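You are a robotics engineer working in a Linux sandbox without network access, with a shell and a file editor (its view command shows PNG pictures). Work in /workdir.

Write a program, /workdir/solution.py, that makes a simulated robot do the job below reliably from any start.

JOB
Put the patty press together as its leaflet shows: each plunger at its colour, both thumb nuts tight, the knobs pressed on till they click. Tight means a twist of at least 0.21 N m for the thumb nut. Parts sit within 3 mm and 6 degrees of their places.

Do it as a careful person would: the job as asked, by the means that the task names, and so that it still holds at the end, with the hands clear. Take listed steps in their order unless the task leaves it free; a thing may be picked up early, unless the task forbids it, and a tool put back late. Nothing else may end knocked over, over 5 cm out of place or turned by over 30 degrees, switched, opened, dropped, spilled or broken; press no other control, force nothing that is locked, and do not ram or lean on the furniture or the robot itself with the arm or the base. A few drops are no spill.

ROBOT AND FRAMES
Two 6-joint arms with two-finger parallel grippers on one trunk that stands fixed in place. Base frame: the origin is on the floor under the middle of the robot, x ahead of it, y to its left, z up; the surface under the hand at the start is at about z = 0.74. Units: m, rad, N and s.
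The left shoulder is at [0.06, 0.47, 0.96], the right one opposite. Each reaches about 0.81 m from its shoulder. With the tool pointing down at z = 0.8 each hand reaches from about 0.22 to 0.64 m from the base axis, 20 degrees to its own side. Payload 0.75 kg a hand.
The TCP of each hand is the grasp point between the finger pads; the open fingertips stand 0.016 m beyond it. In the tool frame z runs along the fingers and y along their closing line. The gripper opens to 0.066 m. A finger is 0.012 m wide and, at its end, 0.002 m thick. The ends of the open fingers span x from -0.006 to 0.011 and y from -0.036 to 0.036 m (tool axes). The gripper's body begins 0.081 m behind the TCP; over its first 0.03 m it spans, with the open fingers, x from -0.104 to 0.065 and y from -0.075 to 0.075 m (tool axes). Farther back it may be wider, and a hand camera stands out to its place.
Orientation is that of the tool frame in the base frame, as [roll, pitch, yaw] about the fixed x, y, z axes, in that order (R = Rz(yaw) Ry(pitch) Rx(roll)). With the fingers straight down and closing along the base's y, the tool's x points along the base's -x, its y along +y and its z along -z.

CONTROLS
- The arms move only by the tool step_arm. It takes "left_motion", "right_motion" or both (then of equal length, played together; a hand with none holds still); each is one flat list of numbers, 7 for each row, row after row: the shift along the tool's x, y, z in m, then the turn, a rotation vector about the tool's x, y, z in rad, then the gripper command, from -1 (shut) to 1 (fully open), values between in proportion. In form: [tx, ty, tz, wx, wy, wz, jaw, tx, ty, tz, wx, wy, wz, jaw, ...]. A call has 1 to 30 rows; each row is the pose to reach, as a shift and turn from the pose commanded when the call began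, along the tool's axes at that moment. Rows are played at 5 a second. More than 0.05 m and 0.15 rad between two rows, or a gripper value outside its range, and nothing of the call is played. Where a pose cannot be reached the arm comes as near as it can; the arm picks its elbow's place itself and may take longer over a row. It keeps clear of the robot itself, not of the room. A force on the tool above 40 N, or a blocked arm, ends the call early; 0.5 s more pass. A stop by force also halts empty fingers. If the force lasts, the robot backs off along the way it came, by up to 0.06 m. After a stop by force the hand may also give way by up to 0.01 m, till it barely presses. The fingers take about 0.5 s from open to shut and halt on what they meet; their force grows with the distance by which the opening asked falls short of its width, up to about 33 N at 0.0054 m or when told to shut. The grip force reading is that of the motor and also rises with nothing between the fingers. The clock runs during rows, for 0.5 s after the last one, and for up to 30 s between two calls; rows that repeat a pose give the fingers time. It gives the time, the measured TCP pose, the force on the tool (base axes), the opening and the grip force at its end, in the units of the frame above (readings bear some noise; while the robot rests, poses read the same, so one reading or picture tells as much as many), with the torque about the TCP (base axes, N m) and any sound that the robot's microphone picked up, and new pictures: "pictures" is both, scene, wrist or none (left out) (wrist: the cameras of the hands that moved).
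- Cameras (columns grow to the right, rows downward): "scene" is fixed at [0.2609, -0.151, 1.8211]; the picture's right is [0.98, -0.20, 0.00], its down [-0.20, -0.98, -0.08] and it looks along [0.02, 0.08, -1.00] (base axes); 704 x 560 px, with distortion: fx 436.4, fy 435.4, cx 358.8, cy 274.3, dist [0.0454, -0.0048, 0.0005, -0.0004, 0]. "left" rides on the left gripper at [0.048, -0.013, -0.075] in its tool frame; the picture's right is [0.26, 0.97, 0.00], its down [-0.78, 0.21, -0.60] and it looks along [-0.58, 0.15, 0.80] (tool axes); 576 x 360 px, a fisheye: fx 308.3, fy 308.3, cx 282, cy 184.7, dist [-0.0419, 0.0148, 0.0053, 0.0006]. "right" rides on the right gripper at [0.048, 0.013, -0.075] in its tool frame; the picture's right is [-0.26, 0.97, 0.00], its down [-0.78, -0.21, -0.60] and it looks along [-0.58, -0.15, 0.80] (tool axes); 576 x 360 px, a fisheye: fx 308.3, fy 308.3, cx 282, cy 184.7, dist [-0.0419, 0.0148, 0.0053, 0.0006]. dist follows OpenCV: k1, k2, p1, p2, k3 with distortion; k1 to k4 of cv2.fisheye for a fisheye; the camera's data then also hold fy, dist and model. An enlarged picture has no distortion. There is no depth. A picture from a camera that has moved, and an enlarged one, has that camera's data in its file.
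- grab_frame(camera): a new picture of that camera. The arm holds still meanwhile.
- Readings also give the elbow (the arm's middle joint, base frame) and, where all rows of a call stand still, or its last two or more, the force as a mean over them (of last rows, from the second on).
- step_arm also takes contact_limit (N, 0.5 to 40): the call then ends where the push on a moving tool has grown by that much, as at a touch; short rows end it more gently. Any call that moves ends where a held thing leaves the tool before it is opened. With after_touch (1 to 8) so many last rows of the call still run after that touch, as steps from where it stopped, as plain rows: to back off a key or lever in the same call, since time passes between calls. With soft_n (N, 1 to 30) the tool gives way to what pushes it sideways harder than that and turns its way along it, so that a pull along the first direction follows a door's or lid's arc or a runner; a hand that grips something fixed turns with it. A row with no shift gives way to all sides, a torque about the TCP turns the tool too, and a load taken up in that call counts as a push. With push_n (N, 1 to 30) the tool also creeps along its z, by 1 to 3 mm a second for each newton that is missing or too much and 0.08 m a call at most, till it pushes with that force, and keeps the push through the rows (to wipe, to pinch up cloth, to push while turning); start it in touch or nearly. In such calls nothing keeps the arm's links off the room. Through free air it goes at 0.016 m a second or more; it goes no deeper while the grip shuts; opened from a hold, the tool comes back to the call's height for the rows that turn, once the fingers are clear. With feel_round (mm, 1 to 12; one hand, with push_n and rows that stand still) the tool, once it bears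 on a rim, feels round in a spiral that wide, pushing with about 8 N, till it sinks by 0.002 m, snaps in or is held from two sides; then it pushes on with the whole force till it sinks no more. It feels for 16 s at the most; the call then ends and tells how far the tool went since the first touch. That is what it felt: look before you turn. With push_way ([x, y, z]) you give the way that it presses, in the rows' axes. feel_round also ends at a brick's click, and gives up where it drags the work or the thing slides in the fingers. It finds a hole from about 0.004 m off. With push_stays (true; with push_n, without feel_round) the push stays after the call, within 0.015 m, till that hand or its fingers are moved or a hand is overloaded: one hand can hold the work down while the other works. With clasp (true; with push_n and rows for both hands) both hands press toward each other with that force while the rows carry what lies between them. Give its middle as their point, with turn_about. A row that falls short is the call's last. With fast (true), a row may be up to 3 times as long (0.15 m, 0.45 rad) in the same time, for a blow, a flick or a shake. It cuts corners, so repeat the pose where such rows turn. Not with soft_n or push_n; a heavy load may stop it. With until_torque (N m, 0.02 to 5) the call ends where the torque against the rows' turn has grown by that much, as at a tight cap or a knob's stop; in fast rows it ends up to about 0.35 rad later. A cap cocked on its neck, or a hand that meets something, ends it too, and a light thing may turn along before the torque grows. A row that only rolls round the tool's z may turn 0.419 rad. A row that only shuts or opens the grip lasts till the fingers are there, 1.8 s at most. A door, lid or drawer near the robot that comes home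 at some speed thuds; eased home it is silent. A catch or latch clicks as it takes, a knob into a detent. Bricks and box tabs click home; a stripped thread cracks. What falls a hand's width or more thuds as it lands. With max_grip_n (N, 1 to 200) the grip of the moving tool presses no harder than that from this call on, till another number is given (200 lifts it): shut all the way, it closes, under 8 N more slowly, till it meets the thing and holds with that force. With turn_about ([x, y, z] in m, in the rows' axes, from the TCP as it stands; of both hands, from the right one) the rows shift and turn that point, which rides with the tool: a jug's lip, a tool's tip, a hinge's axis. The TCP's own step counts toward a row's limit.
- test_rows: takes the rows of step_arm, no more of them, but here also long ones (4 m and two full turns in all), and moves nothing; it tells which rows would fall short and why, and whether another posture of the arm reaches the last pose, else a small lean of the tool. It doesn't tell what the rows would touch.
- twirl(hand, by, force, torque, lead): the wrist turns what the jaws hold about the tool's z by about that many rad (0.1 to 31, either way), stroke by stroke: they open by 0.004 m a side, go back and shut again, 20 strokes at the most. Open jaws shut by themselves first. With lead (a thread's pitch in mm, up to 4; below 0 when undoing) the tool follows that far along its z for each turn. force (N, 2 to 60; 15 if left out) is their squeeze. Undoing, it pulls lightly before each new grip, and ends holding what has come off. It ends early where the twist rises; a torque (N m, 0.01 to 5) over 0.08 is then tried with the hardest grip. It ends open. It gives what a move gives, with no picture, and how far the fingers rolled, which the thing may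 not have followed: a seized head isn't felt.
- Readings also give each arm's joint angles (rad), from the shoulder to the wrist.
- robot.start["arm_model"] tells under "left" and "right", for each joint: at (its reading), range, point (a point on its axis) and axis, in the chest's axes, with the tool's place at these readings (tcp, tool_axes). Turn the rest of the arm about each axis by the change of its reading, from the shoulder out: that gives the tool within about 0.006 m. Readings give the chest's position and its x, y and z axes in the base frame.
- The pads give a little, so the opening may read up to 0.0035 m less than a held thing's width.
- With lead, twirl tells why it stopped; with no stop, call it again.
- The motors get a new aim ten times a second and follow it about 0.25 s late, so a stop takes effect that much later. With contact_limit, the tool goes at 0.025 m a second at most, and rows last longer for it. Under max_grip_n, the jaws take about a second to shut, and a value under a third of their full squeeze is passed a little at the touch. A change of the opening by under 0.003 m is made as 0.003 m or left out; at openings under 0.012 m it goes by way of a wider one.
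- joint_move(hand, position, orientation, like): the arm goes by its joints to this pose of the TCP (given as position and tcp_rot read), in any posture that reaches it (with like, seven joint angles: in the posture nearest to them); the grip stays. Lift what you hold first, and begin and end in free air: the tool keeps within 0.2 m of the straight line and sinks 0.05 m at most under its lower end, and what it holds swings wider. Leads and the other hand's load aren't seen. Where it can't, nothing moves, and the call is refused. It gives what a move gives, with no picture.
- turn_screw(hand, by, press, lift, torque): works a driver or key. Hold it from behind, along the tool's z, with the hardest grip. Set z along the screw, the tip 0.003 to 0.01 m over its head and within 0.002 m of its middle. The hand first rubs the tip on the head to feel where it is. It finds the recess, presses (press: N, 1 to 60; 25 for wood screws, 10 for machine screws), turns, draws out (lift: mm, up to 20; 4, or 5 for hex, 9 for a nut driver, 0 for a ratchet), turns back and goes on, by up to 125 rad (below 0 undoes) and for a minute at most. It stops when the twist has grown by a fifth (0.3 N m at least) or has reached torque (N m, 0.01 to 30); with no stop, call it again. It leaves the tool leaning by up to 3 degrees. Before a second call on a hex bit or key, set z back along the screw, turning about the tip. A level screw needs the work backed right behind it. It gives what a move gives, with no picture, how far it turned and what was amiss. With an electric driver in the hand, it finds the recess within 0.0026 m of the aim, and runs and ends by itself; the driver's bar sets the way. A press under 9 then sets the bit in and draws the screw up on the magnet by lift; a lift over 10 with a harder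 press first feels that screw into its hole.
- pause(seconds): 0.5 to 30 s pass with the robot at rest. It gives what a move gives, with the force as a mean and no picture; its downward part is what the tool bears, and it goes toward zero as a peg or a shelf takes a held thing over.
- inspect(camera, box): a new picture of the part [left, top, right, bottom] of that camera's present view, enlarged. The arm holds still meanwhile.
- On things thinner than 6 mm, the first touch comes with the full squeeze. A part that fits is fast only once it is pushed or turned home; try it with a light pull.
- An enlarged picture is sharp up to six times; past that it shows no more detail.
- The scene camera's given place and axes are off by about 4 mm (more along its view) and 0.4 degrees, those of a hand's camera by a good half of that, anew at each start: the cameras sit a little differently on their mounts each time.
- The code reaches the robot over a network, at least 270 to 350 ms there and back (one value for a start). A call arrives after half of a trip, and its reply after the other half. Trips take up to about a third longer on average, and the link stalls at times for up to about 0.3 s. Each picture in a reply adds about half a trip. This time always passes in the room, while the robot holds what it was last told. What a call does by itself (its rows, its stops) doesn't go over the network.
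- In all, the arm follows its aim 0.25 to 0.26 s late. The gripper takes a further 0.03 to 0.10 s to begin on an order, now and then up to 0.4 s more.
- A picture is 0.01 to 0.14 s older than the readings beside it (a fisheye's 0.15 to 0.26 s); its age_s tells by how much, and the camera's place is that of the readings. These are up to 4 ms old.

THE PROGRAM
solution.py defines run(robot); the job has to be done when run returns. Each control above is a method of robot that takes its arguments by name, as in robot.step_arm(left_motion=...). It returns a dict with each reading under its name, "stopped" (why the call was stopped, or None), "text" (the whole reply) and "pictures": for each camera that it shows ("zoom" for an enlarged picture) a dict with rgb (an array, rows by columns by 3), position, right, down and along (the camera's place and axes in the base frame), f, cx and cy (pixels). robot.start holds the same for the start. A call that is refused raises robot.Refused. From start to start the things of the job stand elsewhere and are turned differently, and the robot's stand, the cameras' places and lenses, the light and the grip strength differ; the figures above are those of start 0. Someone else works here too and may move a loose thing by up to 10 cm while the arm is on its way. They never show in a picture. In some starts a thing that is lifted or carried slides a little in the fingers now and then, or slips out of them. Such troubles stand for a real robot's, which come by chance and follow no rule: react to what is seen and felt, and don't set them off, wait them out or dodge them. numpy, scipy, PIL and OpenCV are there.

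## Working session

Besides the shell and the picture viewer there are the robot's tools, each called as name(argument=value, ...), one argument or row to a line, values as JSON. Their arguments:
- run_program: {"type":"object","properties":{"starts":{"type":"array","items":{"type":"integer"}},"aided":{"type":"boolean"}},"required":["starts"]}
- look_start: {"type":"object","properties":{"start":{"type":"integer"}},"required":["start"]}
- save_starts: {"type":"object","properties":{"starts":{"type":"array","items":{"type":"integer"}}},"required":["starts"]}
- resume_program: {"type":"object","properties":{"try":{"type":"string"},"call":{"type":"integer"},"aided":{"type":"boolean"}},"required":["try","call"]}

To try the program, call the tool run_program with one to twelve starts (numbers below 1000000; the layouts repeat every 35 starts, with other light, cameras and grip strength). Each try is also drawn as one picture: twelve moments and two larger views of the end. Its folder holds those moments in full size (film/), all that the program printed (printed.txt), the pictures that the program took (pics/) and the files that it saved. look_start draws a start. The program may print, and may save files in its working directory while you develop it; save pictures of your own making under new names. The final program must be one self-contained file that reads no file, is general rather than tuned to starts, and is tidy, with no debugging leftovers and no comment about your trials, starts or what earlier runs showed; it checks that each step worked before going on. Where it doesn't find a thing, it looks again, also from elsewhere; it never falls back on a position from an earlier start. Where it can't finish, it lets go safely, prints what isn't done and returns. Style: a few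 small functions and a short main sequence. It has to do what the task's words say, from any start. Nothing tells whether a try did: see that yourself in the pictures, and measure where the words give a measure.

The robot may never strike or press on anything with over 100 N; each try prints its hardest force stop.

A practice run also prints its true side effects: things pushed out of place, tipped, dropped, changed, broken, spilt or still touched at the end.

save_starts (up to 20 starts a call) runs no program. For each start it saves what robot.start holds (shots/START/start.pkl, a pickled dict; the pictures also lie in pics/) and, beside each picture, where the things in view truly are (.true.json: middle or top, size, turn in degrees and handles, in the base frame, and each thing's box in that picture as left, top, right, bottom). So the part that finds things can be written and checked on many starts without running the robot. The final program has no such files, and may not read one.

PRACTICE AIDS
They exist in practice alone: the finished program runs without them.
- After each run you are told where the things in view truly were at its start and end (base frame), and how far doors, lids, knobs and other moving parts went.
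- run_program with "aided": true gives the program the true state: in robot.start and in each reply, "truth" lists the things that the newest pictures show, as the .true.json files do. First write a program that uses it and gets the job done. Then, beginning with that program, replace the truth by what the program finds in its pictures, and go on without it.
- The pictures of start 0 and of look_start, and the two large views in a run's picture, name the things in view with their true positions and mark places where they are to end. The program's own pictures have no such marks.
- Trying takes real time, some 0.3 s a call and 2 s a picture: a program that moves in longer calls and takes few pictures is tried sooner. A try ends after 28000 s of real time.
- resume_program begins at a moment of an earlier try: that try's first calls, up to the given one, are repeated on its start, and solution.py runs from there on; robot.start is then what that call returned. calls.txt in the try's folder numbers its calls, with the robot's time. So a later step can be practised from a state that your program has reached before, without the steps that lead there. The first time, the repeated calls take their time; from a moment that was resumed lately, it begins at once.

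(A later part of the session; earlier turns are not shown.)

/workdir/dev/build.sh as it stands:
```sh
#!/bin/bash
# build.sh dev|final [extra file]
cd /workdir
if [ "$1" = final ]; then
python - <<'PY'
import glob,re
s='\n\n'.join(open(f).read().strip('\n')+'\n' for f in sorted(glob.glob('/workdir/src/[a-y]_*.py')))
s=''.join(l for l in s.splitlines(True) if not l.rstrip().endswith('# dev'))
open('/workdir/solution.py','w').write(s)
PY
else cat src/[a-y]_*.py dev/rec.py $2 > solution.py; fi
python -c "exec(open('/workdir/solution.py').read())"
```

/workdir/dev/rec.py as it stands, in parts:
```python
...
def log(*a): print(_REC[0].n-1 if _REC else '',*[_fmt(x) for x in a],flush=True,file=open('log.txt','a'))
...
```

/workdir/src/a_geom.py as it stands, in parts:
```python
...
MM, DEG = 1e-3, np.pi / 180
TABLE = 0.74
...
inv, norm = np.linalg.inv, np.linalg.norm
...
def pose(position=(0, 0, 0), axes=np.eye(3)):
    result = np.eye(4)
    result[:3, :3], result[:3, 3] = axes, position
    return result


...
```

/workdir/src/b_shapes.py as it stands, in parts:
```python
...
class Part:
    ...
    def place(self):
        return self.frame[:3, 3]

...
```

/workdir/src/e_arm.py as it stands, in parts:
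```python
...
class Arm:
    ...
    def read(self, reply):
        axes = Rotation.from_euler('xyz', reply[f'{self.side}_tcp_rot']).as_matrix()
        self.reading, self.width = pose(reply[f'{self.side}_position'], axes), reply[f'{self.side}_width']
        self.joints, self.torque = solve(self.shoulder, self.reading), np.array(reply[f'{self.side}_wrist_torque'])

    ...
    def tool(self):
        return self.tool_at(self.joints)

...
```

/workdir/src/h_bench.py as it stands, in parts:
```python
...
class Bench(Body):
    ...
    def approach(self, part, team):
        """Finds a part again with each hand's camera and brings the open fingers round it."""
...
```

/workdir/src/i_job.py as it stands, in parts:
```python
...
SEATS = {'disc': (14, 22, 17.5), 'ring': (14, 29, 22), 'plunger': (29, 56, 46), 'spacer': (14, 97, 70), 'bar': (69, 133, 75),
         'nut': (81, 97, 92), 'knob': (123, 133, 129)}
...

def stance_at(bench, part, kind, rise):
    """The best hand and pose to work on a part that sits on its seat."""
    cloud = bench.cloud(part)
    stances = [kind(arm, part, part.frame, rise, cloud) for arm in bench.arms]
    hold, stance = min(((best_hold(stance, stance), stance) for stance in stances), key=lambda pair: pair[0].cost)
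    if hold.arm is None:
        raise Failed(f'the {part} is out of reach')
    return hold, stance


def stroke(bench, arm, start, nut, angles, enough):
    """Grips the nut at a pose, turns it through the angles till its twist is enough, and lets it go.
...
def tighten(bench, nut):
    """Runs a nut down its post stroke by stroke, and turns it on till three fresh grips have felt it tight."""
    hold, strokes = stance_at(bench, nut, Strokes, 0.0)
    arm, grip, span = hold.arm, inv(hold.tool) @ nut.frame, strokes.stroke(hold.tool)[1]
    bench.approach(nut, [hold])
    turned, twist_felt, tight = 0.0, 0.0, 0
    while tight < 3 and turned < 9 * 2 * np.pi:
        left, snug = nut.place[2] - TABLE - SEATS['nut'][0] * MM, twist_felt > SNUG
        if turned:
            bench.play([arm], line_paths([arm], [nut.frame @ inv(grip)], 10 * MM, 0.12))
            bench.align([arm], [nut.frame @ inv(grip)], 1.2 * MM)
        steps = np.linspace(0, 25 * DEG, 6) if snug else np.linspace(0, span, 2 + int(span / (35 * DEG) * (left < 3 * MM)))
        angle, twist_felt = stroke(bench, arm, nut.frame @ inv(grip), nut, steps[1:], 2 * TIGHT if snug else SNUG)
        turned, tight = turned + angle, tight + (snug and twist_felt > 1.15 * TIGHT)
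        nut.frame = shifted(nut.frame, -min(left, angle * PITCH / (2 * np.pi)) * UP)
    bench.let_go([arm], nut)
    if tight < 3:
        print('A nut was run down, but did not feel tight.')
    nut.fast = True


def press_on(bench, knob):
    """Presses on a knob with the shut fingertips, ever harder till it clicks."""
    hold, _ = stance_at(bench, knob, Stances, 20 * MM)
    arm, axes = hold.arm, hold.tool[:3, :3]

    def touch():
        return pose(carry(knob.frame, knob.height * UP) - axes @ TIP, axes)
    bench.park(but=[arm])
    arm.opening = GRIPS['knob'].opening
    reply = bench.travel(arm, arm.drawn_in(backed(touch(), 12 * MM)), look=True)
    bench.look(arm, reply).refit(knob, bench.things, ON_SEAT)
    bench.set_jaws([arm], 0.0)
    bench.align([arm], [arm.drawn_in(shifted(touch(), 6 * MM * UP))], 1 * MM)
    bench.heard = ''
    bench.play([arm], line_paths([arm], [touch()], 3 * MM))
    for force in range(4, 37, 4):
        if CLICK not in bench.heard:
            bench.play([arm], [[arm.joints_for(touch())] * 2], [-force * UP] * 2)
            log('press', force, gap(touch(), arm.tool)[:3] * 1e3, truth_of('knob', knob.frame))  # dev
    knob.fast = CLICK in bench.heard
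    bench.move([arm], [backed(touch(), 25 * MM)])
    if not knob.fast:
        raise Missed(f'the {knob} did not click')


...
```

```bash
cd /workdir; python - <<'E'
s=open('src/i_job.py').read()
s=s.replace('''def stance_at(bench, part, kind, rise):
    """The best hand and pose to work on a part that sits on its seat."""
    cloud = bench.cloud(part)
    stances = [kind(arm, part, part.frame, rise, cloud) for arm in bench.arms]
''','''def stance_at(bench, part, kind, frame, rise):
    """The best hand and pose to work on a part at a frame."""
    cloud = bench.cloud(part)
    stances = [kind(arm, part, frame, rise, cloud) for arm in bench.arms]
''')
s=s.replace('''    hold, strokes = stance_at(bench, nut, Strokes, 0.0)
    arm, grip, span = hold.arm, inv(hold.tool) @ nut.frame, strokes.stroke(hold.tool)[1]
    bench.approach(nut, [hold])
''','''    seat = pose([*nut.place[:2], TABLE + SEATS['nut'][0] * MM], nut.frame[:3, :3])
    hold, strokes = stance_at(bench, nut, Strokes, seat, 9 * MM)
    arm, grip, span = hold.arm, inv(hold.tool) @ seat, strokes.stroke(hold.tool)[1]
    log('tighten', arm.side, -np.arcsin(hold.tool[2, 0]) / DEG, span / DEG, hold.cost)  # dev
    bench.approach(nut, [hold._replace(tool=nut.frame @ inv(grip))])
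''').replace("left, snug = nut.place[2] - TABLE - SEATS['nut'][0] * MM,","left, snug = (nut.frame - seat)[2, 3],").replace("stance_at(bench, knob, Stances, 20 * MM)","stance_at(bench, knob, Stances, knob.frame, 20 * MM)")
open('src/i_job.py','w').write(s)
E
dev/build.sh dev
```

```text
(no output)
```

run_program(
  starts=[0,2,3,4,5,6,7,8,9,10,11,12],
  aided=true,
)

```text
start 0: the program ran to its end; ended at 537 s after 223 calls; force stops 0; side effects: none; picture: runs/018_start0/film.png
truly, at the start (base frame, m): ejector disc middle [0.317, 0.313, 0.747], turned 155.0 degrees; mould ring middle [0.311, 0.184, 0.761], turned -77.0 degrees; red plunger middle [0.441, -0.222, 0.792], turned -107.0 degrees; ejector disc middle [0.407, 0.289, 0.747], turned 10.0 degrees; mould ring middle [0.561, 0.201, 0.761], turned 62.0 degrees; yellow plunger middle [0.316, -0.254, 0.792], turned -123.0 degrees; ejector disc middle [0.681, 0.157, 0.747], turned 39.0 degrees; mould ring middle [0.412, 0.183, 0.761], turned 85.0 degrees; green plunger middle [0.655, -0.134, 0.792], turned -105.0 degrees; bridge bar middle [0.358, -0.029, 0.746], turned -94.0 degrees; spacer tube middle [0.625, 0.029, 0.767], turned -174.0 degrees; spacer tube middle [0.566, -0.005, 0.767], turned 176.0 degrees; red plunger knob middle [0.303, -0.328, 0.753], turned -73.0 degrees; yellow plunger knob middle [0.429, -0.333, 0.753], turned -121.0 degrees; green plunger knob middle [0.507, -0.304, 0.753], turned -120.0 degrees; thumb nut middle [0.291, 0.08, 0.747], turned -25.0 degrees
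truly, at the end (base frame, m): ejector disc middle [0.47, -0.024, 0.761], turned -175.0 degrees; mould ring middle [0.47, -0.024, 0.775], turned -63.0 degrees; red plunger middle [0.441, -0.222, 0.792], turned -107.0 degrees; ejector disc middle [0.471, 0.041, 0.761], turned -20.0 degrees; mould ring middle [0.482, 0.177, 0.768], turned 92.0 degrees; yellow plunger middle [0.316, -0.254, 0.792], turned -123.0 degrees; ejector disc middle [0.47, -0.09, 0.761], turned 25.0 degrees; mould ring middle [0.469, -0.09, 0.775], turned 115.0 degrees; green plunger middle [0.655, -0.134, 0.792], turned -105.0 degrees; bridge bar middle [0.358, -0.029, 0.746], turned -94.0 degrees; spacer tube middle [0.625, 0.029, 0.767], turned -174.0 degrees; spacer tube middle [0.566, -0.005, 0.767], turned 176.0 degrees; red plunger knob middle [0.303, -0.328, 0.753], turned -73.0 degrees; yellow plunger knob middle [0.429, -0.333, 0.753], turned -121.0 degrees; green plunger knob middle [0.507, -0.304, 0.753], turned -120.0 degrees; thumb nut middle [0.291, 0.08, 0.747], turned -25.0 degrees
Looking again: stopped in row 10 (left hand): the held thing left the tool; the commanded pose is now the measured one.
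Looking again: a ring is missing.
Looking again: a ring is missing.
Not done: dev: missing twice.

start 2: the program ran to its end; ended at 399 s after 139 calls; force stops 0; side effects: none; picture: runs/018_start2/film.png
truly, at the start (base frame, m): ejector disc middle [0.358, 0.265, 0.747], turned 160.0 degrees; mould ring middle [0.516, 0.114, 0.761], turned 179.0 degrees; red plunger middle [0.506, -0.273, 0.792], turned 80.0 degrees; ejector disc middle [0.5, 0.246, 0.747], turned -122.0 degrees; mould ring middle [0.373, 0.152, 0.761], turned 83.0 degrees; yellow plunger middle [0.417, -0.278, 0.792], turned -86.0 degrees; ejector disc middle [0.616, 0.15, 0.747], turned 164.0 degrees; mould ring middle [0.632, 0.02, 0.761], turned -157.0 degrees; green plunger middle [0.632, -0.233, 0.792], turned 4.0 degrees; bridge bar middle [0.431, -0.053, 0.746], turned -90.0 degrees; spacer tube middle [0.376, 0.027, 0.767], turned 85.0 degrees; spacer tube middle [0.627, -0.132, 0.767], turned -159.0 degrees; red plunger knob middle [0.348, -0.379, 0.753], turned 32.0 degrees; yellow plunger knob middle [0.431, -0.364, 0.753], turned 18.0 degrees; green plunger knob middle [0.571, -0.37, 0.753], turned 167.0 degrees; thumb nut middle [0.364, -0.053, 0.747], turned 51.0 degrees
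truly, at the end (base frame, m): ejector disc middle [0.519, -0.141, 0.761], turned 55.0 degrees; mould ring middle [0.306, 0.455, 0.761], turned -137.0 degrees; red plunger middle [0.506, -0.273, 0.792], turned 80.0 degrees; ejector disc middle [0.52, -0.008, 0.761], turned -153.0 degrees; mould ring middle [0.373, 0.152, 0.761], turned 83.0 degrees; yellow plunger middle [0.417, -0.278, 0.792], turned -86.0 degrees; ejector disc middle [0.521, -0.075, 0.761], turned 119.0 degrees; mould ring middle [0.632, 0.02, 0.761], turned -157.0 degrees; green plunger middle [0.632, -0.233, 0.792], turned 4.0 degrees; bridge bar middle [0.431, -0.053, 0.746], turned -90.0 degrees; spacer tube middle [0.376, 0.027, 0.767], turned 85.0 degrees; spacer tube middle [0.627, -0.132, 0.767], turned -159.0 degrees; red plunger knob middle [0.348, -0.379, 0.753], turned 32.0 degrees; yellow plunger knob middle [0.431, -0.364, 0.753], turned 18.0 degrees; green plunger knob middle [0.571, -0.37, 0.753], turned 167.0 degrees; thumb nut middle [0.364, -0.053, 0.747], turned 51.0 degrees
Not done: no way was found to bring the ring to its place.

start 3: the program ran to its end; ended at 2514 s after 968 calls; force stops 0; side effects: none; picture: runs/018_start3/film.png
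truly, at the start (base frame, m): ejector disc middle [0.301, 0.147, 0.747], turned -124.0 degrees; mould ring middle [0.614, 0.144, 0.761], turned 99.0 degrees; red plunger middle [0.451, -0.081, 0.792], turned -132.0 degrees; ejector disc middle [0.359, 0.458, 0.747], turned 124.0 degrees; mould ring middle [0.373, 0.366, 0.761], turned -56.0 degrees; yellow plunger middle [0.364, -0.166, 0.792], turned 99.0 degrees; ejector disc middle [0.675, 0.318, 0.747], turned -165.0 degrees; mould ring middle [0.581, 0.237, 0.761], turned -63.0 degrees; green plunger middle [0.529, -0.075, 0.792], turned 164.0 degrees; bridge bar middle [0.371, 0.065, 0.746], turned -90.0 degrees; spacer tube middle [0.665, -0.105, 0.767], turned -166.0 degrees; spacer tube middle [0.58, 0.31, 0.767], turned -89.0 degrees; red plunger knob middle [0.291, -0.208, 0.753], turned -43.0 degrees; yellow plunger knob middle [0.43, -0.16, 0.753], turned -115.0 degrees; green plunger knob middle [0.619, -0.173, 0.753], turned 42.0 degrees; thumb nut middle [0.303, 0.239, 0.747], turned -1.0 degrees
truly, at the end (base frame, m): mould ring middle [0.469, 0.057, 0.775], turned 84.0 degrees; red plunger middle [0.47, 0.189, 0.821], turned -101.0 degrees; mould ring middle [0.47, 0.189, 0.775], turned -71.0 degrees; yellow plunger middle [0.469, 0.123, 0.821], turned 158.0 degrees; mould ring middle [0.47, 0.123, 0.775], turned -78.0 degrees; green plunger middle [0.469, 0.058, 0.821], turned 176.0 degrees; bridge bar middle [0.469, 0.123, 0.815], turned -90.0 degrees; red plunger knob middle [0.47, 0.189, 0.876], turned 1.0 degrees; yellow plunger knob middle [0.469, 0.123, 0.876], turned -72.0 degrees; green plunger knob middle [0.469, 0.058, 0.876], turned 76.0 degrees; thumb nut middle [0.47, 0.241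, 0.828], turned -1.0 degrees; thumb nut middle [0.468, 0.005, 0.828], turned -109.0 degrees; ketchup sample middle [0.355, 0.635, 0.76], turned -90.0 degrees; burger sauce sample middle [0.355, 0.553, 0.76], turned -90.0 degrees; barbecue sauce sample middle [0.443, 0.635, 0.76], turned -90.0 degrees; relish sample middle [0.443, 0.553, 0.76], turned -90.0 degrees
Looking again: the green knob did not click.
Looking again: the green knob did not click.
The patty press is put together.

start 4: the program ran to its end; ended at 504 s after 191 calls; force stops 0; side effects: none; picture: runs/018_start4/film.png
truly, at the start (base frame, m): ejector disc middle [0.378, 0.149, 0.747], turned 172.0 degrees; mould ring middle [0.493, 0.218, 0.761], turned 88.0 degrees; red plunger middle [0.444, -0.238, 0.792], turned 104.0 degrees; ejector disc middle [0.445, 0.319, 0.747], turned 30.0 degrees; mould ring middle [0.621, 0.228, 0.761], turned 74.0 degrees; yellow plunger middle [0.371, -0.182, 0.792], turned 82.0 degrees; ejector disc middle [0.634, 0.323, 0.747], turned 125.0 degrees; mould ring middle [0.702, 0.117, 0.761], turned 19.0 degrees; green plunger middle [0.643, -0.217, 0.792], turned -7.0 degrees; bridge bar middle [0.474, -0.006, 0.746], turned -85.0 degrees; spacer tube middle [0.396, -0.059, 0.767], turned -155.0 degrees; spacer tube middle [0.605, 0.155, 0.767], turned 49.0 degrees; red plunger knob middle [0.533, -0.364, 0.753], turned -171.0 degrees; yellow plunger knob middle [0.569, -0.263, 0.753], turned 12.0 degrees; green plunger knob middle [0.671, -0.364, 0.753], turned 74.0 degrees; thumb nut middle [0.397, 0.018, 0.747], turned -101.0 degrees
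truly, at the end (base frame, m): ejector disc middle [0.378, 0.149, 0.747], turned 172.0 degrees; mould ring middle [0.493, 0.218, 0.761], turned 88.0 degrees; red plunger middle [0.444, -0.238, 0.792], turned 104.0 degrees; ejector disc middle [0.445, 0.319, 0.747], turned 30.0 degrees; mould ring middle [0.621, 0.228, 0.761], turned 74.0 degrees; yellow plunger middle [0.371, -0.182, 0.792], turned 82.0 degrees; ejector disc middle [0.634, 0.323, 0.747], turned 125.0 degrees; mould ring middle [0.702, 0.117, 0.761], turned 19.0 degrees; green plunger middle [0.643, -0.217, 0.792], turned -7.0 degrees; bridge bar middle [0.474, -0.006, 0.746], turned -85.0 degrees; spacer tube middle [0.396, -0.059, 0.767], turned -155.0 degrees; spacer tube middle [0.605, 0.155, 0.767], turned 49.0 degrees; red plunger knob middle [0.533, -0.364, 0.753], turned -171.0 degrees; yellow plunger knob middle [0.569, -0.263, 0.753], turned 12.0 degrees; green plunger knob middle [0.671, -0.364, 0.753], turned 74.0 degrees; thumb nut middle [0.397, 0.018, 0.747], turned -101.0 degrees
Looking again: the fingers met something beside the disc.
Looking again: the fingers met something beside the disc.
Looking again: the fingers met something beside the disc.
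Looking again: the fingers met something beside the disc.
Looking again: the fingers met something beside the disc.
Looking again: the fingers met something beside the disc.
Looking again: the fingers met something beside the disc.
Looking again: the fingers met something beside the disc.
Looking again: the fingers met something beside the disc.
Looking again: the fingers met something beside the disc.
Looking again: the fingers met something beside the disc.
Looking again: the fingers met something beside the disc.
Not done: not every disc could be fitted.

start 5: the program ran to its end; ended at 2320 s after 891 calls; force stops 0; side effects: none; picture: runs/018_start5/film.png
truly, at the start (base frame, m): ejector disc middle [0.384, 0.275, 0.747], turned -118.0 degrees; mould ring middle [0.504, 0.118, 0.761], turned -145.0 degrees; red plunger middle [0.41, -0.263, 0.792], turned 78.0 degrees; ejector disc middle [0.485, 0.227, 0.747], turned 85.0 degrees; mould ring middle [0.618, -0.034, 0.761], turned -12.0 degrees; yellow plunger middle [0.314, -0.286, 0.792], turned -178.0 degrees; ejector disc middle [0.408, 0.161, 0.747], turned -126.0 degrees; mould ring middle [0.318, 0.124, 0.761], turned 50.0 degrees; green plunger middle [0.547, -0.276, 0.792], turned -113.0 degrees; bridge bar middle [0.365, -0.075, 0.746], turned -90.0 degrees; spacer tube middle [0.321, 0.223, 0.767], turned -165.0 degrees; spacer tube middle [0.652, 0.108, 0.767], turned 41.0 degrees; red plunger knob middle [0.343, -0.381, 0.753], turned -38.0 degrees; yellow plunger knob middle [0.418, -0.334, 0.753], turned 126.0 degrees; green plunger knob middle [0.628, -0.275, 0.753], turned 140.0 degrees; thumb nut middle [0.294, -0.033, 0.747], turned -91.0 degrees
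truly, at the end (base frame, m): mould ring middle [0.468, -0.011, 0.775], turned -160.0 degrees; red plunger middle [0.468, -0.011, 0.821], turned 90.0 degrees; mould ring middle [0.464, -0.077, 0.775], turned -31.0 degrees; yellow plunger middle [0.465, -0.077, 0.821], turned -167.0 degrees; mould ring middle [0.46, -0.144, 0.775], turned 48.0 degrees; green plunger middle [0.46, -0.144, 0.821], turned -101.0 degrees; bridge bar middle [0.464, -0.078, 0.815], turned -93.0 degrees; spacer tube middle [0.457, -0.196, 0.781], turned 149.0 degrees; spacer tube middle [0.47, 0.039, 0.781], turned 7.0 degrees; red plunger knob middle [0.468, -0.011, 0.876], turned -72.0 degrees; yellow plunger knob middle [0.465, -0.077, 0.876], turned 157.0 degrees; green plunger knob middle [0.46, -0.144, 0.876], turned 152.0 degrees; thumb nut middle [0.47, 0.04, 0.828], turned -97.0 degrees; thumb nut middle [0.457, -0.196, 0.828], turned -178.0 degrees; tasting board middle [0.447, 0.655, 0.753], turned -90.0 degrees; ketchup sample middle [0.355, 0.435, 0.76], turned -90.0 degrees
Looking again: stopped in row 10 (right hand): the held thing left the tool; the commanded pose is now the measured one.
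Looking again: stopped in row 6 (right hand): the held thing left the tool; the commanded pose is now the measured one.
The patty press is put together.

start 6: the program ran to its end; ended at 2034 s after 773 calls; force stops 0; side effects: none; picture: runs/018_start6/film.png
truly, at the start (base frame, m): ejector disc middle [0.3, 0.324, 0.747], turned -16.0 degrees; mould ring middle [0.32, 0.197, 0.761], turned 2.0 degrees; red plunger middle [0.438, -0.208, 0.792], turned 64.0 degrees; ejector disc middle [0.466, 0.319, 0.747], turned -83.0 degrees; mould ring middle [0.455, 0.168, 0.761], turned -72.0 degrees; yellow plunger middle [0.301, -0.219, 0.792], turned -117.0 degrees; ejector disc middle [0.612, -0.12, 0.747], turned -81.0 degrees; mould ring middle [0.611, 0.111, 0.761], turned -149.0 degrees; green plunger middle [0.518, -0.215, 0.792], turned -91.0 degrees; bridge bar middle [0.365, -0.007, 0.746], turned -93.0 degrees; spacer tube middle [0.527, 0.175, 0.767], turned -94.0 degrees; spacer tube middle [0.544, -0.29, 0.767], turned 48.0 degrees; red plunger knob middle [0.306, -0.337, 0.753], turned 23.0 degrees; yellow plunger knob middle [0.454, -0.296, 0.753], turned 167.0 degrees; green plunger knob middle [0.62, -0.248, 0.753], turned -54.0 degrees; thumb nut middle [0.306, 0.121, 0.747], turned 100.0 degrees
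truly, at the end (base frame, m): mould ring middle [0.47, 0.041, 0.775], turned -14.0 degrees; red plunger middle [0.47, 0.041, 0.821], turned 93.0 degrees; ejector disc middle [0.47, -0.025, 0.761], turned -113.0 degrees; mould ring middle [0.47, -0.025, 0.775], turned -88.0 degrees; yellow plunger middle [0.47, -0.025, 0.821], turned -117.0 degrees; mould ring middle [0.47, -0.091, 0.775], turned 167.0 degrees; green plunger middle [0.47, -0.091, 0.821], turned -76.0 degrees; bridge bar middle [0.469, -0.026, 0.815], turned -90.0 degrees; spacer tube middle [0.47, 0.093, 0.781], turned -108.0 degrees; spacer tube middle [0.468, -0.143, 0.781], turned 60.0 degrees; red plunger knob middle [0.47, 0.041, 0.876], turned 98.0 degrees; yellow plunger knob middle [0.47, -0.025, 0.876], turned -165.0 degrees; green plunger knob middle [0.47, -0.091, 0.876], turned -39.0 degrees; thumb nut middle [0.47, 0.092, 0.828], turned 94.0 degrees; thumb nut middle [0.469, -0.144, 0.828], turned -64.0 degrees; ketchup sample middle [0.355, 0.485, 0.76], turned -90.0 degrees
The patty press is put together.

start 7: the program ran to its end; ended at 259 s after 89 calls; force stops 0; side effects: none; picture: runs/018_start7/film.png
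truly, at the start (base frame, m): ejector disc middle [0.536, 0.426, 0.747], turned 20.0 degrees; mould ring middle [0.641, 0.01, 0.761], turned 63.0 degrees; red plunger middle [0.457, -0.145, 0.792], turned -98.0 degrees; ejector disc middle [0.619, 0.433, 0.747], turned 124.0 degrees; mould ring middle [0.669, 0.281, 0.761], turned -30.0 degrees; yellow plunger middle [0.351, -0.064, 0.792], turned -82.0 degrees; ejector disc middle [0.437, 0.364, 0.747], turned -34.0 degrees; mould ring middle [0.312, 0.431, 0.761], turned -103.0 degrees; green plunger middle [0.674, -0.068, 0.792], turned 175.0 degrees; bridge bar middle [0.412, 0.129, 0.746], turned -100.0 degrees; spacer tube middle [0.332, 0.029, 0.767], turned -145.0 degrees; spacer tube middle [0.654, -0.183, 0.767], turned -157.0 degrees; red plunger knob middle [0.355, -0.213, 0.753], turned -134.0 degrees; yellow plunger knob middle [0.43, -0.218, 0.753], turned 45.0 degrees; green plunger knob middle [0.567, -0.158, 0.753], turned -71.0 degrees; thumb nut middle [0.328, 0.158, 0.747], turned 101.0 degrees
truly, at the end (base frame, m): ejector disc middle [0.52, 0.141, 0.761], turned -10.0 degrees; mould ring middle [0.641, 0.01, 0.761], turned 63.0 degrees; red plunger middle [0.457, -0.145, 0.792], turned -98.0 degrees; ejector disc middle [0.52, 0.075, 0.761], turned 79.0 degrees; mould ring middle [0.669, 0.281, 0.761], turned -30.0 degrees; yellow plunger middle [0.351, -0.064, 0.792], turned -82.0 degrees; ejector disc middle [0.52, 0.009, 0.761], turned -34.0 degrees; mould ring middle [0.312, 0.431, 0.761], turned -103.0 degrees; green plunger middle [0.674, -0.068, 0.792], turned 175.0 degrees; bridge bar middle [0.412, 0.129, 0.746], turned -100.0 degrees; spacer tube middle [0.332, 0.029,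 0.767], turned -145.0 degrees; spacer tube middle [0.654, -0.183, 0.767], turned -157.0 degrees; red plunger knob middle [0.355, -0.213, 0.753], turned -134.0 degrees; yellow plunger knob middle [0.43, -0.218, 0.753], turned 45.0 degrees; green plunger knob middle [0.567, -0.158, 0.753], turned -71.0 degrees; thumb nut middle [0.328, 0.158, 0.747], turned 101.0 degrees
Not done: no way was found to bring the ring to its place.

start 8: the program ran to its end; ended at 2653 s after 1142 calls; force stops 0; side effects: none; picture: runs/018_start8/film.png
truly, at the start (base frame, m): ejector disc middle [0.609, 0.268, 0.747], turned -137.0 degrees; mould ring middle [0.31, 0.111, 0.761], turned 145.0 degrees; red plunger middle [0.5, -0.255, 0.792], turned -74.0 degrees; ejector disc middle [0.61, 0.167, 0.747], turned -47.0 degrees; mould ring middle [0.637, 0.039, 0.761], turned 65.0 degrees; yellow plunger middle [0.367, -0.249, 0.792], turned 107.0 degrees; ejector disc middle [0.632, -0.065, 0.747], turned -149.0 degrees; mould ring middle [0.375, 0.2, 0.761], turned -2.0 degrees; green plunger middle [0.536, -0.339, 0.792], turned 93.0 degrees; bridge bar middle [0.414, 0.012, 0.746], turned -87.0 degrees; spacer tube middle [0.604, -0.194, 0.767], turned 61.0 degrees; spacer tube middle [0.431, -0.238, 0.767], turned -26.0 degrees; red plunger knob middle [0.347, -0.357, 0.753], turned 107.0 degrees; yellow plunger knob middle [0.416, -0.345, 0.753], turned -61.0 degrees; green plunger knob middle [0.546, -0.409, 0.753], turned -86.0 degrees; thumb nut middle [0.355, -0.042, 0.747], turned 165.0 degrees
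truly, at the end (base frame, m): ejector disc middle [0.331, 0.024, 0.747], turned 178.0 degrees; mould ring middle [0.31, 0.111, 0.761], turned 145.0 degrees; red plunger middle [0.5, -0.255, 0.792], turned -74.0 degrees; ejector disc middle [0.64, 0.096, 0.747], turned -52.0 degrees; mould ring middle [0.637, 0.039, 0.761], turned 65.0 degrees; yellow plunger middle [0.367, -0.249, 0.792], turned 107.0 degrees; ejector disc middle [0.517, -0.073, 0.761], turned -162.0 degrees; mould ring middle [0.375, 0.2, 0.761], turned -2.0 degrees; green plunger middle [0.536, -0.339, 0.792], turned 93.0 degrees; bridge bar middle [0.414, 0.012, 0.746], turned -87.0 degrees; spacer tube middle [0.604, -0.194, 0.767], turned 61.0 degrees; spacer tube middle [0.431, -0.238, 0.767], turned -26.0 degrees; red plunger knob middle [0.347, -0.357, 0.753], turned 107.0 degrees; yellow plunger knob middle [0.416, -0.345, 0.753], turned -61.0 degrees; green plunger knob middle [0.546, -0.409, 0.753], turned -86.0 degrees; thumb nut middle [0.355, -0.042, 0.747], turned 165.0 degrees
Looking again: the disc does not go on.
Looking again: the disc is not where it was.
Looking again: the disc does not go on.
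Looking again: the disc does not go on.
Looking again: the disc does not go on.
Looking again: the fingers met something beside the disc.
Looking again: the disc does not go on.
Looking again: the disc does not go on.
Looking again: the disc does not go on.
Looking again: the disc does not go on.
Not done: not every disc could be fitted.

start 9: the program ran to its end; ended at 2650 s after 1055 calls; force stops 0; side effects: none; picture: runs/018_start9/film.png
truly, at the start (base frame, m): ejector disc middle [0.449, 0.307, 0.747], turned 50.0 degrees; mould ring middle [0.305, 0.179, 0.761], turned -45.0 degrees; red plunger middle [0.406, -0.218, 0.792], turned 39.0 degrees; ejector disc middle [0.396, 0.189, 0.747], turned -75.0 degrees; mould ring middle [0.709, 0.224, 0.761], turned -20.0 degrees; yellow plunger middle [0.305, -0.183, 0.792], turned 123.0 degrees; ejector disc middle [0.617, 0.204, 0.747], turned -49.0 degrees; mould ring middle [0.585, -0.08, 0.761], turned 93.0 degrees; green plunger middle [0.52, -0.227, 0.792], turned -139.0 degrees; bridge bar middle [0.378, -0.021, 0.746], turned -87.0 degrees; spacer tube middle [0.565, 0.074, 0.767], turned -154.0 degrees; spacer tube middle [0.527, -0.301, 0.767], turned -136.0 degrees; red plunger knob middle [0.343, -0.295, 0.753], turned 100.0 degrees; yellow plunger knob middle [0.47, -0.334, 0.753], turned 70.0 degrees; green plunger knob middle [0.594, -0.311, 0.753], turned -28.0 degrees; thumb nut middle [0.305, 0.036, 0.747], turned -81.0 degrees
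truly, at the end (base frame, m): mould ring middle [0.471, 0.04, 0.775], turned -45.0 degrees; red plunger middle [0.471, 0.04, 0.821], turned 39.0 degrees; mould ring middle [0.47, -0.026, 0.775], turned -50.0 degrees; yellow plunger middle [0.47, -0.026, 0.821], turned 122.0 degrees; mould ring middle [0.47, -0.092, 0.775], turned 124.0 degrees; green plunger middle [0.47, -0.092, 0.821], turned -124.0 degrees; bridge bar middle [0.469, -0.025, 0.815], turned -90.0 degrees; spacer tube middle [0.47, 0.092, 0.781], turned -170.0 degrees; spacer tube middle [0.468, -0.144, 0.781], turned -125.0 degrees; red plunger knob middle [0.471, 0.04, 0.877], turned 74.0 degrees; yellow plunger knob middle [0.47, -0.334, 0.753], turned 70.0 degrees; green plunger knob middle [0.594, -0.311, 0.753], turned -28.0 degrees; thumb nut middle [0.47, 0.092, 0.828], turned -97.0 degrees; thumb nut middle [0.468, -0.144, 0.828], turned -47.0 degrees; ketchup sample middle [0.355, 0.485, 0.76], turned -90.0 degrees; tasting board middle [0.447, 0.705, 0.753], turned -90.0 degrees
Looking again: the red knob did not click.
Looking again: the red knob did not click.
Looking again: the red knob did not click.
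Looking again: the red knob did not click.
Looking again: the red knob did not click.
Looking again: the red knob did not click.
Looking again: the red knob did not click.
Looking again: the red knob did not click.
Looking again: the red knob did not click.
Looking again: the red knob did not click.
Looking again: the red knob did not click.
Not done: not every knob could be fitted.

start 10: the program ran to its end; ended at 2254 s after 894 calls; force stops 0; side effects: none; picture: runs/018_start10/film.png
truly, at the start (base frame, m): ejector disc middle [0.568, 0.115, 0.747], turned -49.0 degrees; mould ring middle [0.307, 0.216, 0.761], turned -160.0 degrees; red plunger middle [0.458, -0.254, 0.792], turned 154.0 degrees; ejector disc middle [0.554, 0.218, 0.747], turned -27.0 degrees; mould ring middle [0.429, 0.195, 0.761], turned 11.0 degrees; yellow plunger middle [0.327, -0.286, 0.792], turned -5.0 degrees; ejector disc middle [0.58, 0.315, 0.747], turned -138.0 degrees; mould ring middle [0.648, -0.139, 0.761], turned 23.0 degrees; green plunger middle [0.555, -0.23, 0.792], turned -51.0 degrees; bridge bar middle [0.385, 0.011, 0.746], turned -92.0 degrees; spacer tube middle [0.564, -0.119, 0.767], turned -156.0 degrees; spacer tube middle [0.579, -0.037, 0.767], turned 81.0 degrees; red plunger knob middle [0.309, -0.349, 0.753], turned 1.0 degrees; yellow plunger knob middle [0.428, -0.326, 0.753], turned 20.0 degrees; green plunger knob middle [0.614, -0.321, 0.753], turned 51.0 degrees; thumb nut middle [0.315, -0.012, 0.747], turned -143.0 degrees
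truly, at the end (base frame, m): mould ring middle [0.469, 0.039, 0.775], turned -173.0 degrees; red plunger middle [0.469, 0.039, 0.821], turned 171.0 degrees; mould ring middle [0.469, -0.025, 0.775], turned -4.0 degrees; yellow plunger middle [0.469, -0.025, 0.821], turned 11.0 degrees; mould ring middle [0.469, -0.091, 0.775], turned -22.0 degrees; green plunger middle [0.469, -0.091, 0.821], turned -36.0 degrees; bridge bar middle [0.469, -0.026, 0.815], turned -91.0 degrees; spacer tube middle [0.47, 0.092, 0.781], turned 126.0 degrees; red plunger knob middle [0.309, -0.349, 0.753], turned 1.0 degrees; yellow plunger knob middle [0.428, -0.326, 0.753], turned 20.0 degrees; green plunger knob middle [0.614, -0.321, 0.753], turned 51.0 degrees; thumb nut middle [0.47, 0.092, 0.828], turned -164.0 degrees; thumb nut middle [0.467, -0.144, 0.828], turned -175.0 degrees; ketchup sample middle [0.355, 0.485, 0.76], turned -90.0 degrees; barbecue sauce sample middle [0.443, 0.485, 0.76], turned -90.0 degrees; white plug middle [0.451, -0.594, 0.747], turned -90.0 degrees
Looking again: stopped in row 6 (right hand): the held thing left the tool; the commanded pose is now the measured one.
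Looking again: stopped in row 6 (right hand): the held thing left the tool; the commanded pose is now the measured one.
Looking again: the nut is not where it was.
Looking again: the nut is not where it was.
Looking again: the nut is not where it was.
Looking again: the nut is not where it was.
Looking again: the nut is not where it was.
Looking again: the nut is not where it was.
Looking again: the nut is not where it was.
Looking again: the nut is not where it was.
Not done: not every nut could be fitted.

start 11: the program ran to its end; ended at 2480 s after 991 calls; force stops 1, the hardest at 40 N; side effects: none; picture: runs/018_start11/film.png
truly, at the start (base frame, m): ejector disc middle [0.485, 0.364, 0.747], turned -139.0 degrees; mould ring middle [0.357, 0.025, 0.761], turned 170.0 degrees; red plunger middle [0.462, -0.201, 0.792], turned -93.0 degrees; ejector disc middle [0.656, 0.23, 0.747], turned -165.0 degrees; mould ring middle [0.542, 0.235, 0.761], turned -126.0 degrees; yellow plunger middle [0.383, -0.176, 0.792], turned 118.0 degrees; ejector disc middle [0.704, 0.368, 0.747], turned 149.0 degrees; mould ring middle [0.648, 0.037, 0.761], turned -176.0 degrees; green plunger middle [0.561, -0.216, 0.792], turned -88.0 degrees; bridge bar middle [0.433, 0.031, 0.746], turned -90.0 degrees; spacer tube middle [0.39, 0.278, 0.767], turned -109.0 degrees; spacer tube middle [0.638, -0.067, 0.767], turned -166.0 degrees; red plunger knob middle [0.415, -0.276, 0.753], turned -39.0 degrees; yellow plunger knob middle [0.548, -0.28, 0.753], turned -48.0 degrees; green plunger knob middle [0.638, -0.258, 0.753], turned -175.0 degrees; thumb nut middle [0.405, 0.213, 0.747], turned 104.0 degrees
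truly, at the end (base frame, m): mould ring middle [0.521, -0.041, 0.775], turned 155.0 degrees; red plunger middle [0.52, 0.09, 0.821], turned -51.0 degrees; mould ring middle [0.521, 0.09, 0.775], turned -139.0 degrees; yellow plunger middle [0.521, 0.025, 0.821], turned 101.0 degrees; mould ring middle [0.521, 0.025, 0.775], turned 169.0 degrees; green plunger middle [0.521, -0.04, 0.821], turned -73.0 degrees; bridge bar middle [0.52, 0.025, 0.815], turned -90.0 degrees; spacer tube middle [0.52, 0.142, 0.781], turned -122.0 degrees; spacer tube middle [0.52, -0.093, 0.781], turned -103.0 degrees; red plunger knob middle [0.52, 0.09, 0.876], turned 6.0 degrees; yellow plunger knob middle [0.521, 0.025, 0.876], turned 0.0 degrees; green plunger knob middle [0.521, -0.04, 0.876], turned -159.0 degrees; thumb nut middle [0.52, 0.143, 0.828], turned 86.0 degrees; thumb nut middle [0.52, -0.093, 0.828], turned -47.0 degrees; ketchup sample middle [0.405, 0.535, 0.76], turned -90.0 degrees; burger sauce sample middle [0.405, 0.453, 0.76], turned -90.0 degrees
Looking again: the ring is not where it was.
Looking again: stopped in row 4 (left hand): the force on the tool passed its limit at 40 N (the readings are from after the stop); the commanded pose is now the measured one.
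The patty press is put together.

start 12: the program ran to its end; ended at 586 s after 215 calls; force stops 0; side effects: none; picture: runs/018_start12/film.png
truly, at the start (base frame, m): ejector disc middle [0.305, 0.346, 0.747], turned -120.0 degrees; mould ring middle [0.391, 0.484, 0.761], turned -175.0 degrees; red plunger middle [0.472, -0.081, 0.792], turned 24.0 degrees; ejector disc middle [0.492, 0.407, 0.747], turned -10.0 degrees; mould ring middle [0.601, 0.467, 0.761], turned -133.0 degrees; yellow plunger middle [0.346, -0.058, 0.792], turned 131.0 degrees; ejector disc middle [0.29, 0.249, 0.747], turned 113.0 degrees; mould ring middle [0.616, 0.361, 0.761], turned 119.0 degrees; green plunger middle [0.607, 0.024, 0.792], turned 70.0 degrees; bridge bar middle [0.375, 0.138, 0.746], turned -85.0 degrees; spacer tube middle [0.568, 0.147, 0.767], turned 114.0 degrees; spacer tube middle [0.544, 0.348, 0.767], turned -4.0 degrees; red plunger knob middle [0.482, -0.182, 0.753], turned 69.0 degrees; yellow plunger knob middle [0.394, -0.171, 0.753], turned 6.0 degrees; green plunger knob middle [0.547, -0.11, 0.753], turned 105.0 degrees; thumb nut middle [0.298, 0.145, 0.747], turned -17.0 degrees
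truly, at the end (base frame, m): mould ring middle [0.469, 0.192, 0.775], turned 155.0 degrees; red plunger middle [0.47, 0.191, 0.821], turned 75.0 degrees; ejector disc middle [0.47, 0.059, 0.761], turned -53.0 degrees; mould ring middle [0.47, 0.125, 0.775], turned -177.0 degrees; yellow plunger middle [0.471, 0.125, 0.821], turned 161.0 degrees; mould ring middle [0.471, 0.058, 0.775], turned 88.0 degrees; green plunger middle [0.471, 0.058, 0.821], turned 55.0 degrees; bridge bar middle [0.375, 0.138, 0.746], turned -85.0 degrees; spacer tube middle [0.568, 0.147, 0.767], turned 114.0 degrees; spacer tube middle [0.544, 0.348, 0.767], turned -4.0 degrees; red plunger knob middle [0.482, -0.182, 0.753], turned 69.0 degrees; yellow plunger knob middle [0.394, -0.171, 0.753], turned 6.0 degrees; green plunger knob middle [0.547, -0.11, 0.753], turned 105.0 degrees; thumb nut middle [0.298, 0.145, 0.747], turned -17.0 degrees; thumb nut middle [0.31, 0.047, 0.747], turned -3.0 degrees; ketchup sample middle [0.355, 0.635, 0.76], turned -90.0 degrees
Not done: no way was found to bring the spacer to its place.
```

```bash
cd /workdir; ls; wc -l src/*.py; ls runs | tail -30
```

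```text
dev
pics
runs
shots
solution.py
src
start0
   70 src/a_geom.py
  119 src/b_shapes.py
  217 src/c_vision.py
  112 src/d_survey.py
  213 src/e_arm.py
  124 src/f_plan.py
   85 src/g_sight.py
  201 src/h_bench.py
  228 src/i_job.py
 1369 total
008_start2
009_start0
010_start1
011_start1
011_start12
012_start0
012_start3
012_start7
013_start0
013_start1
013_start12
013_start2
013_start3
013_start5
014_start1
015_start1
016_start1
017_start1
018_start0
018_start10
018_start11
018_start12
018_start2
018_start3
018_start4
018_start5
018_start6
018_start7
018_start8
018_start9
```

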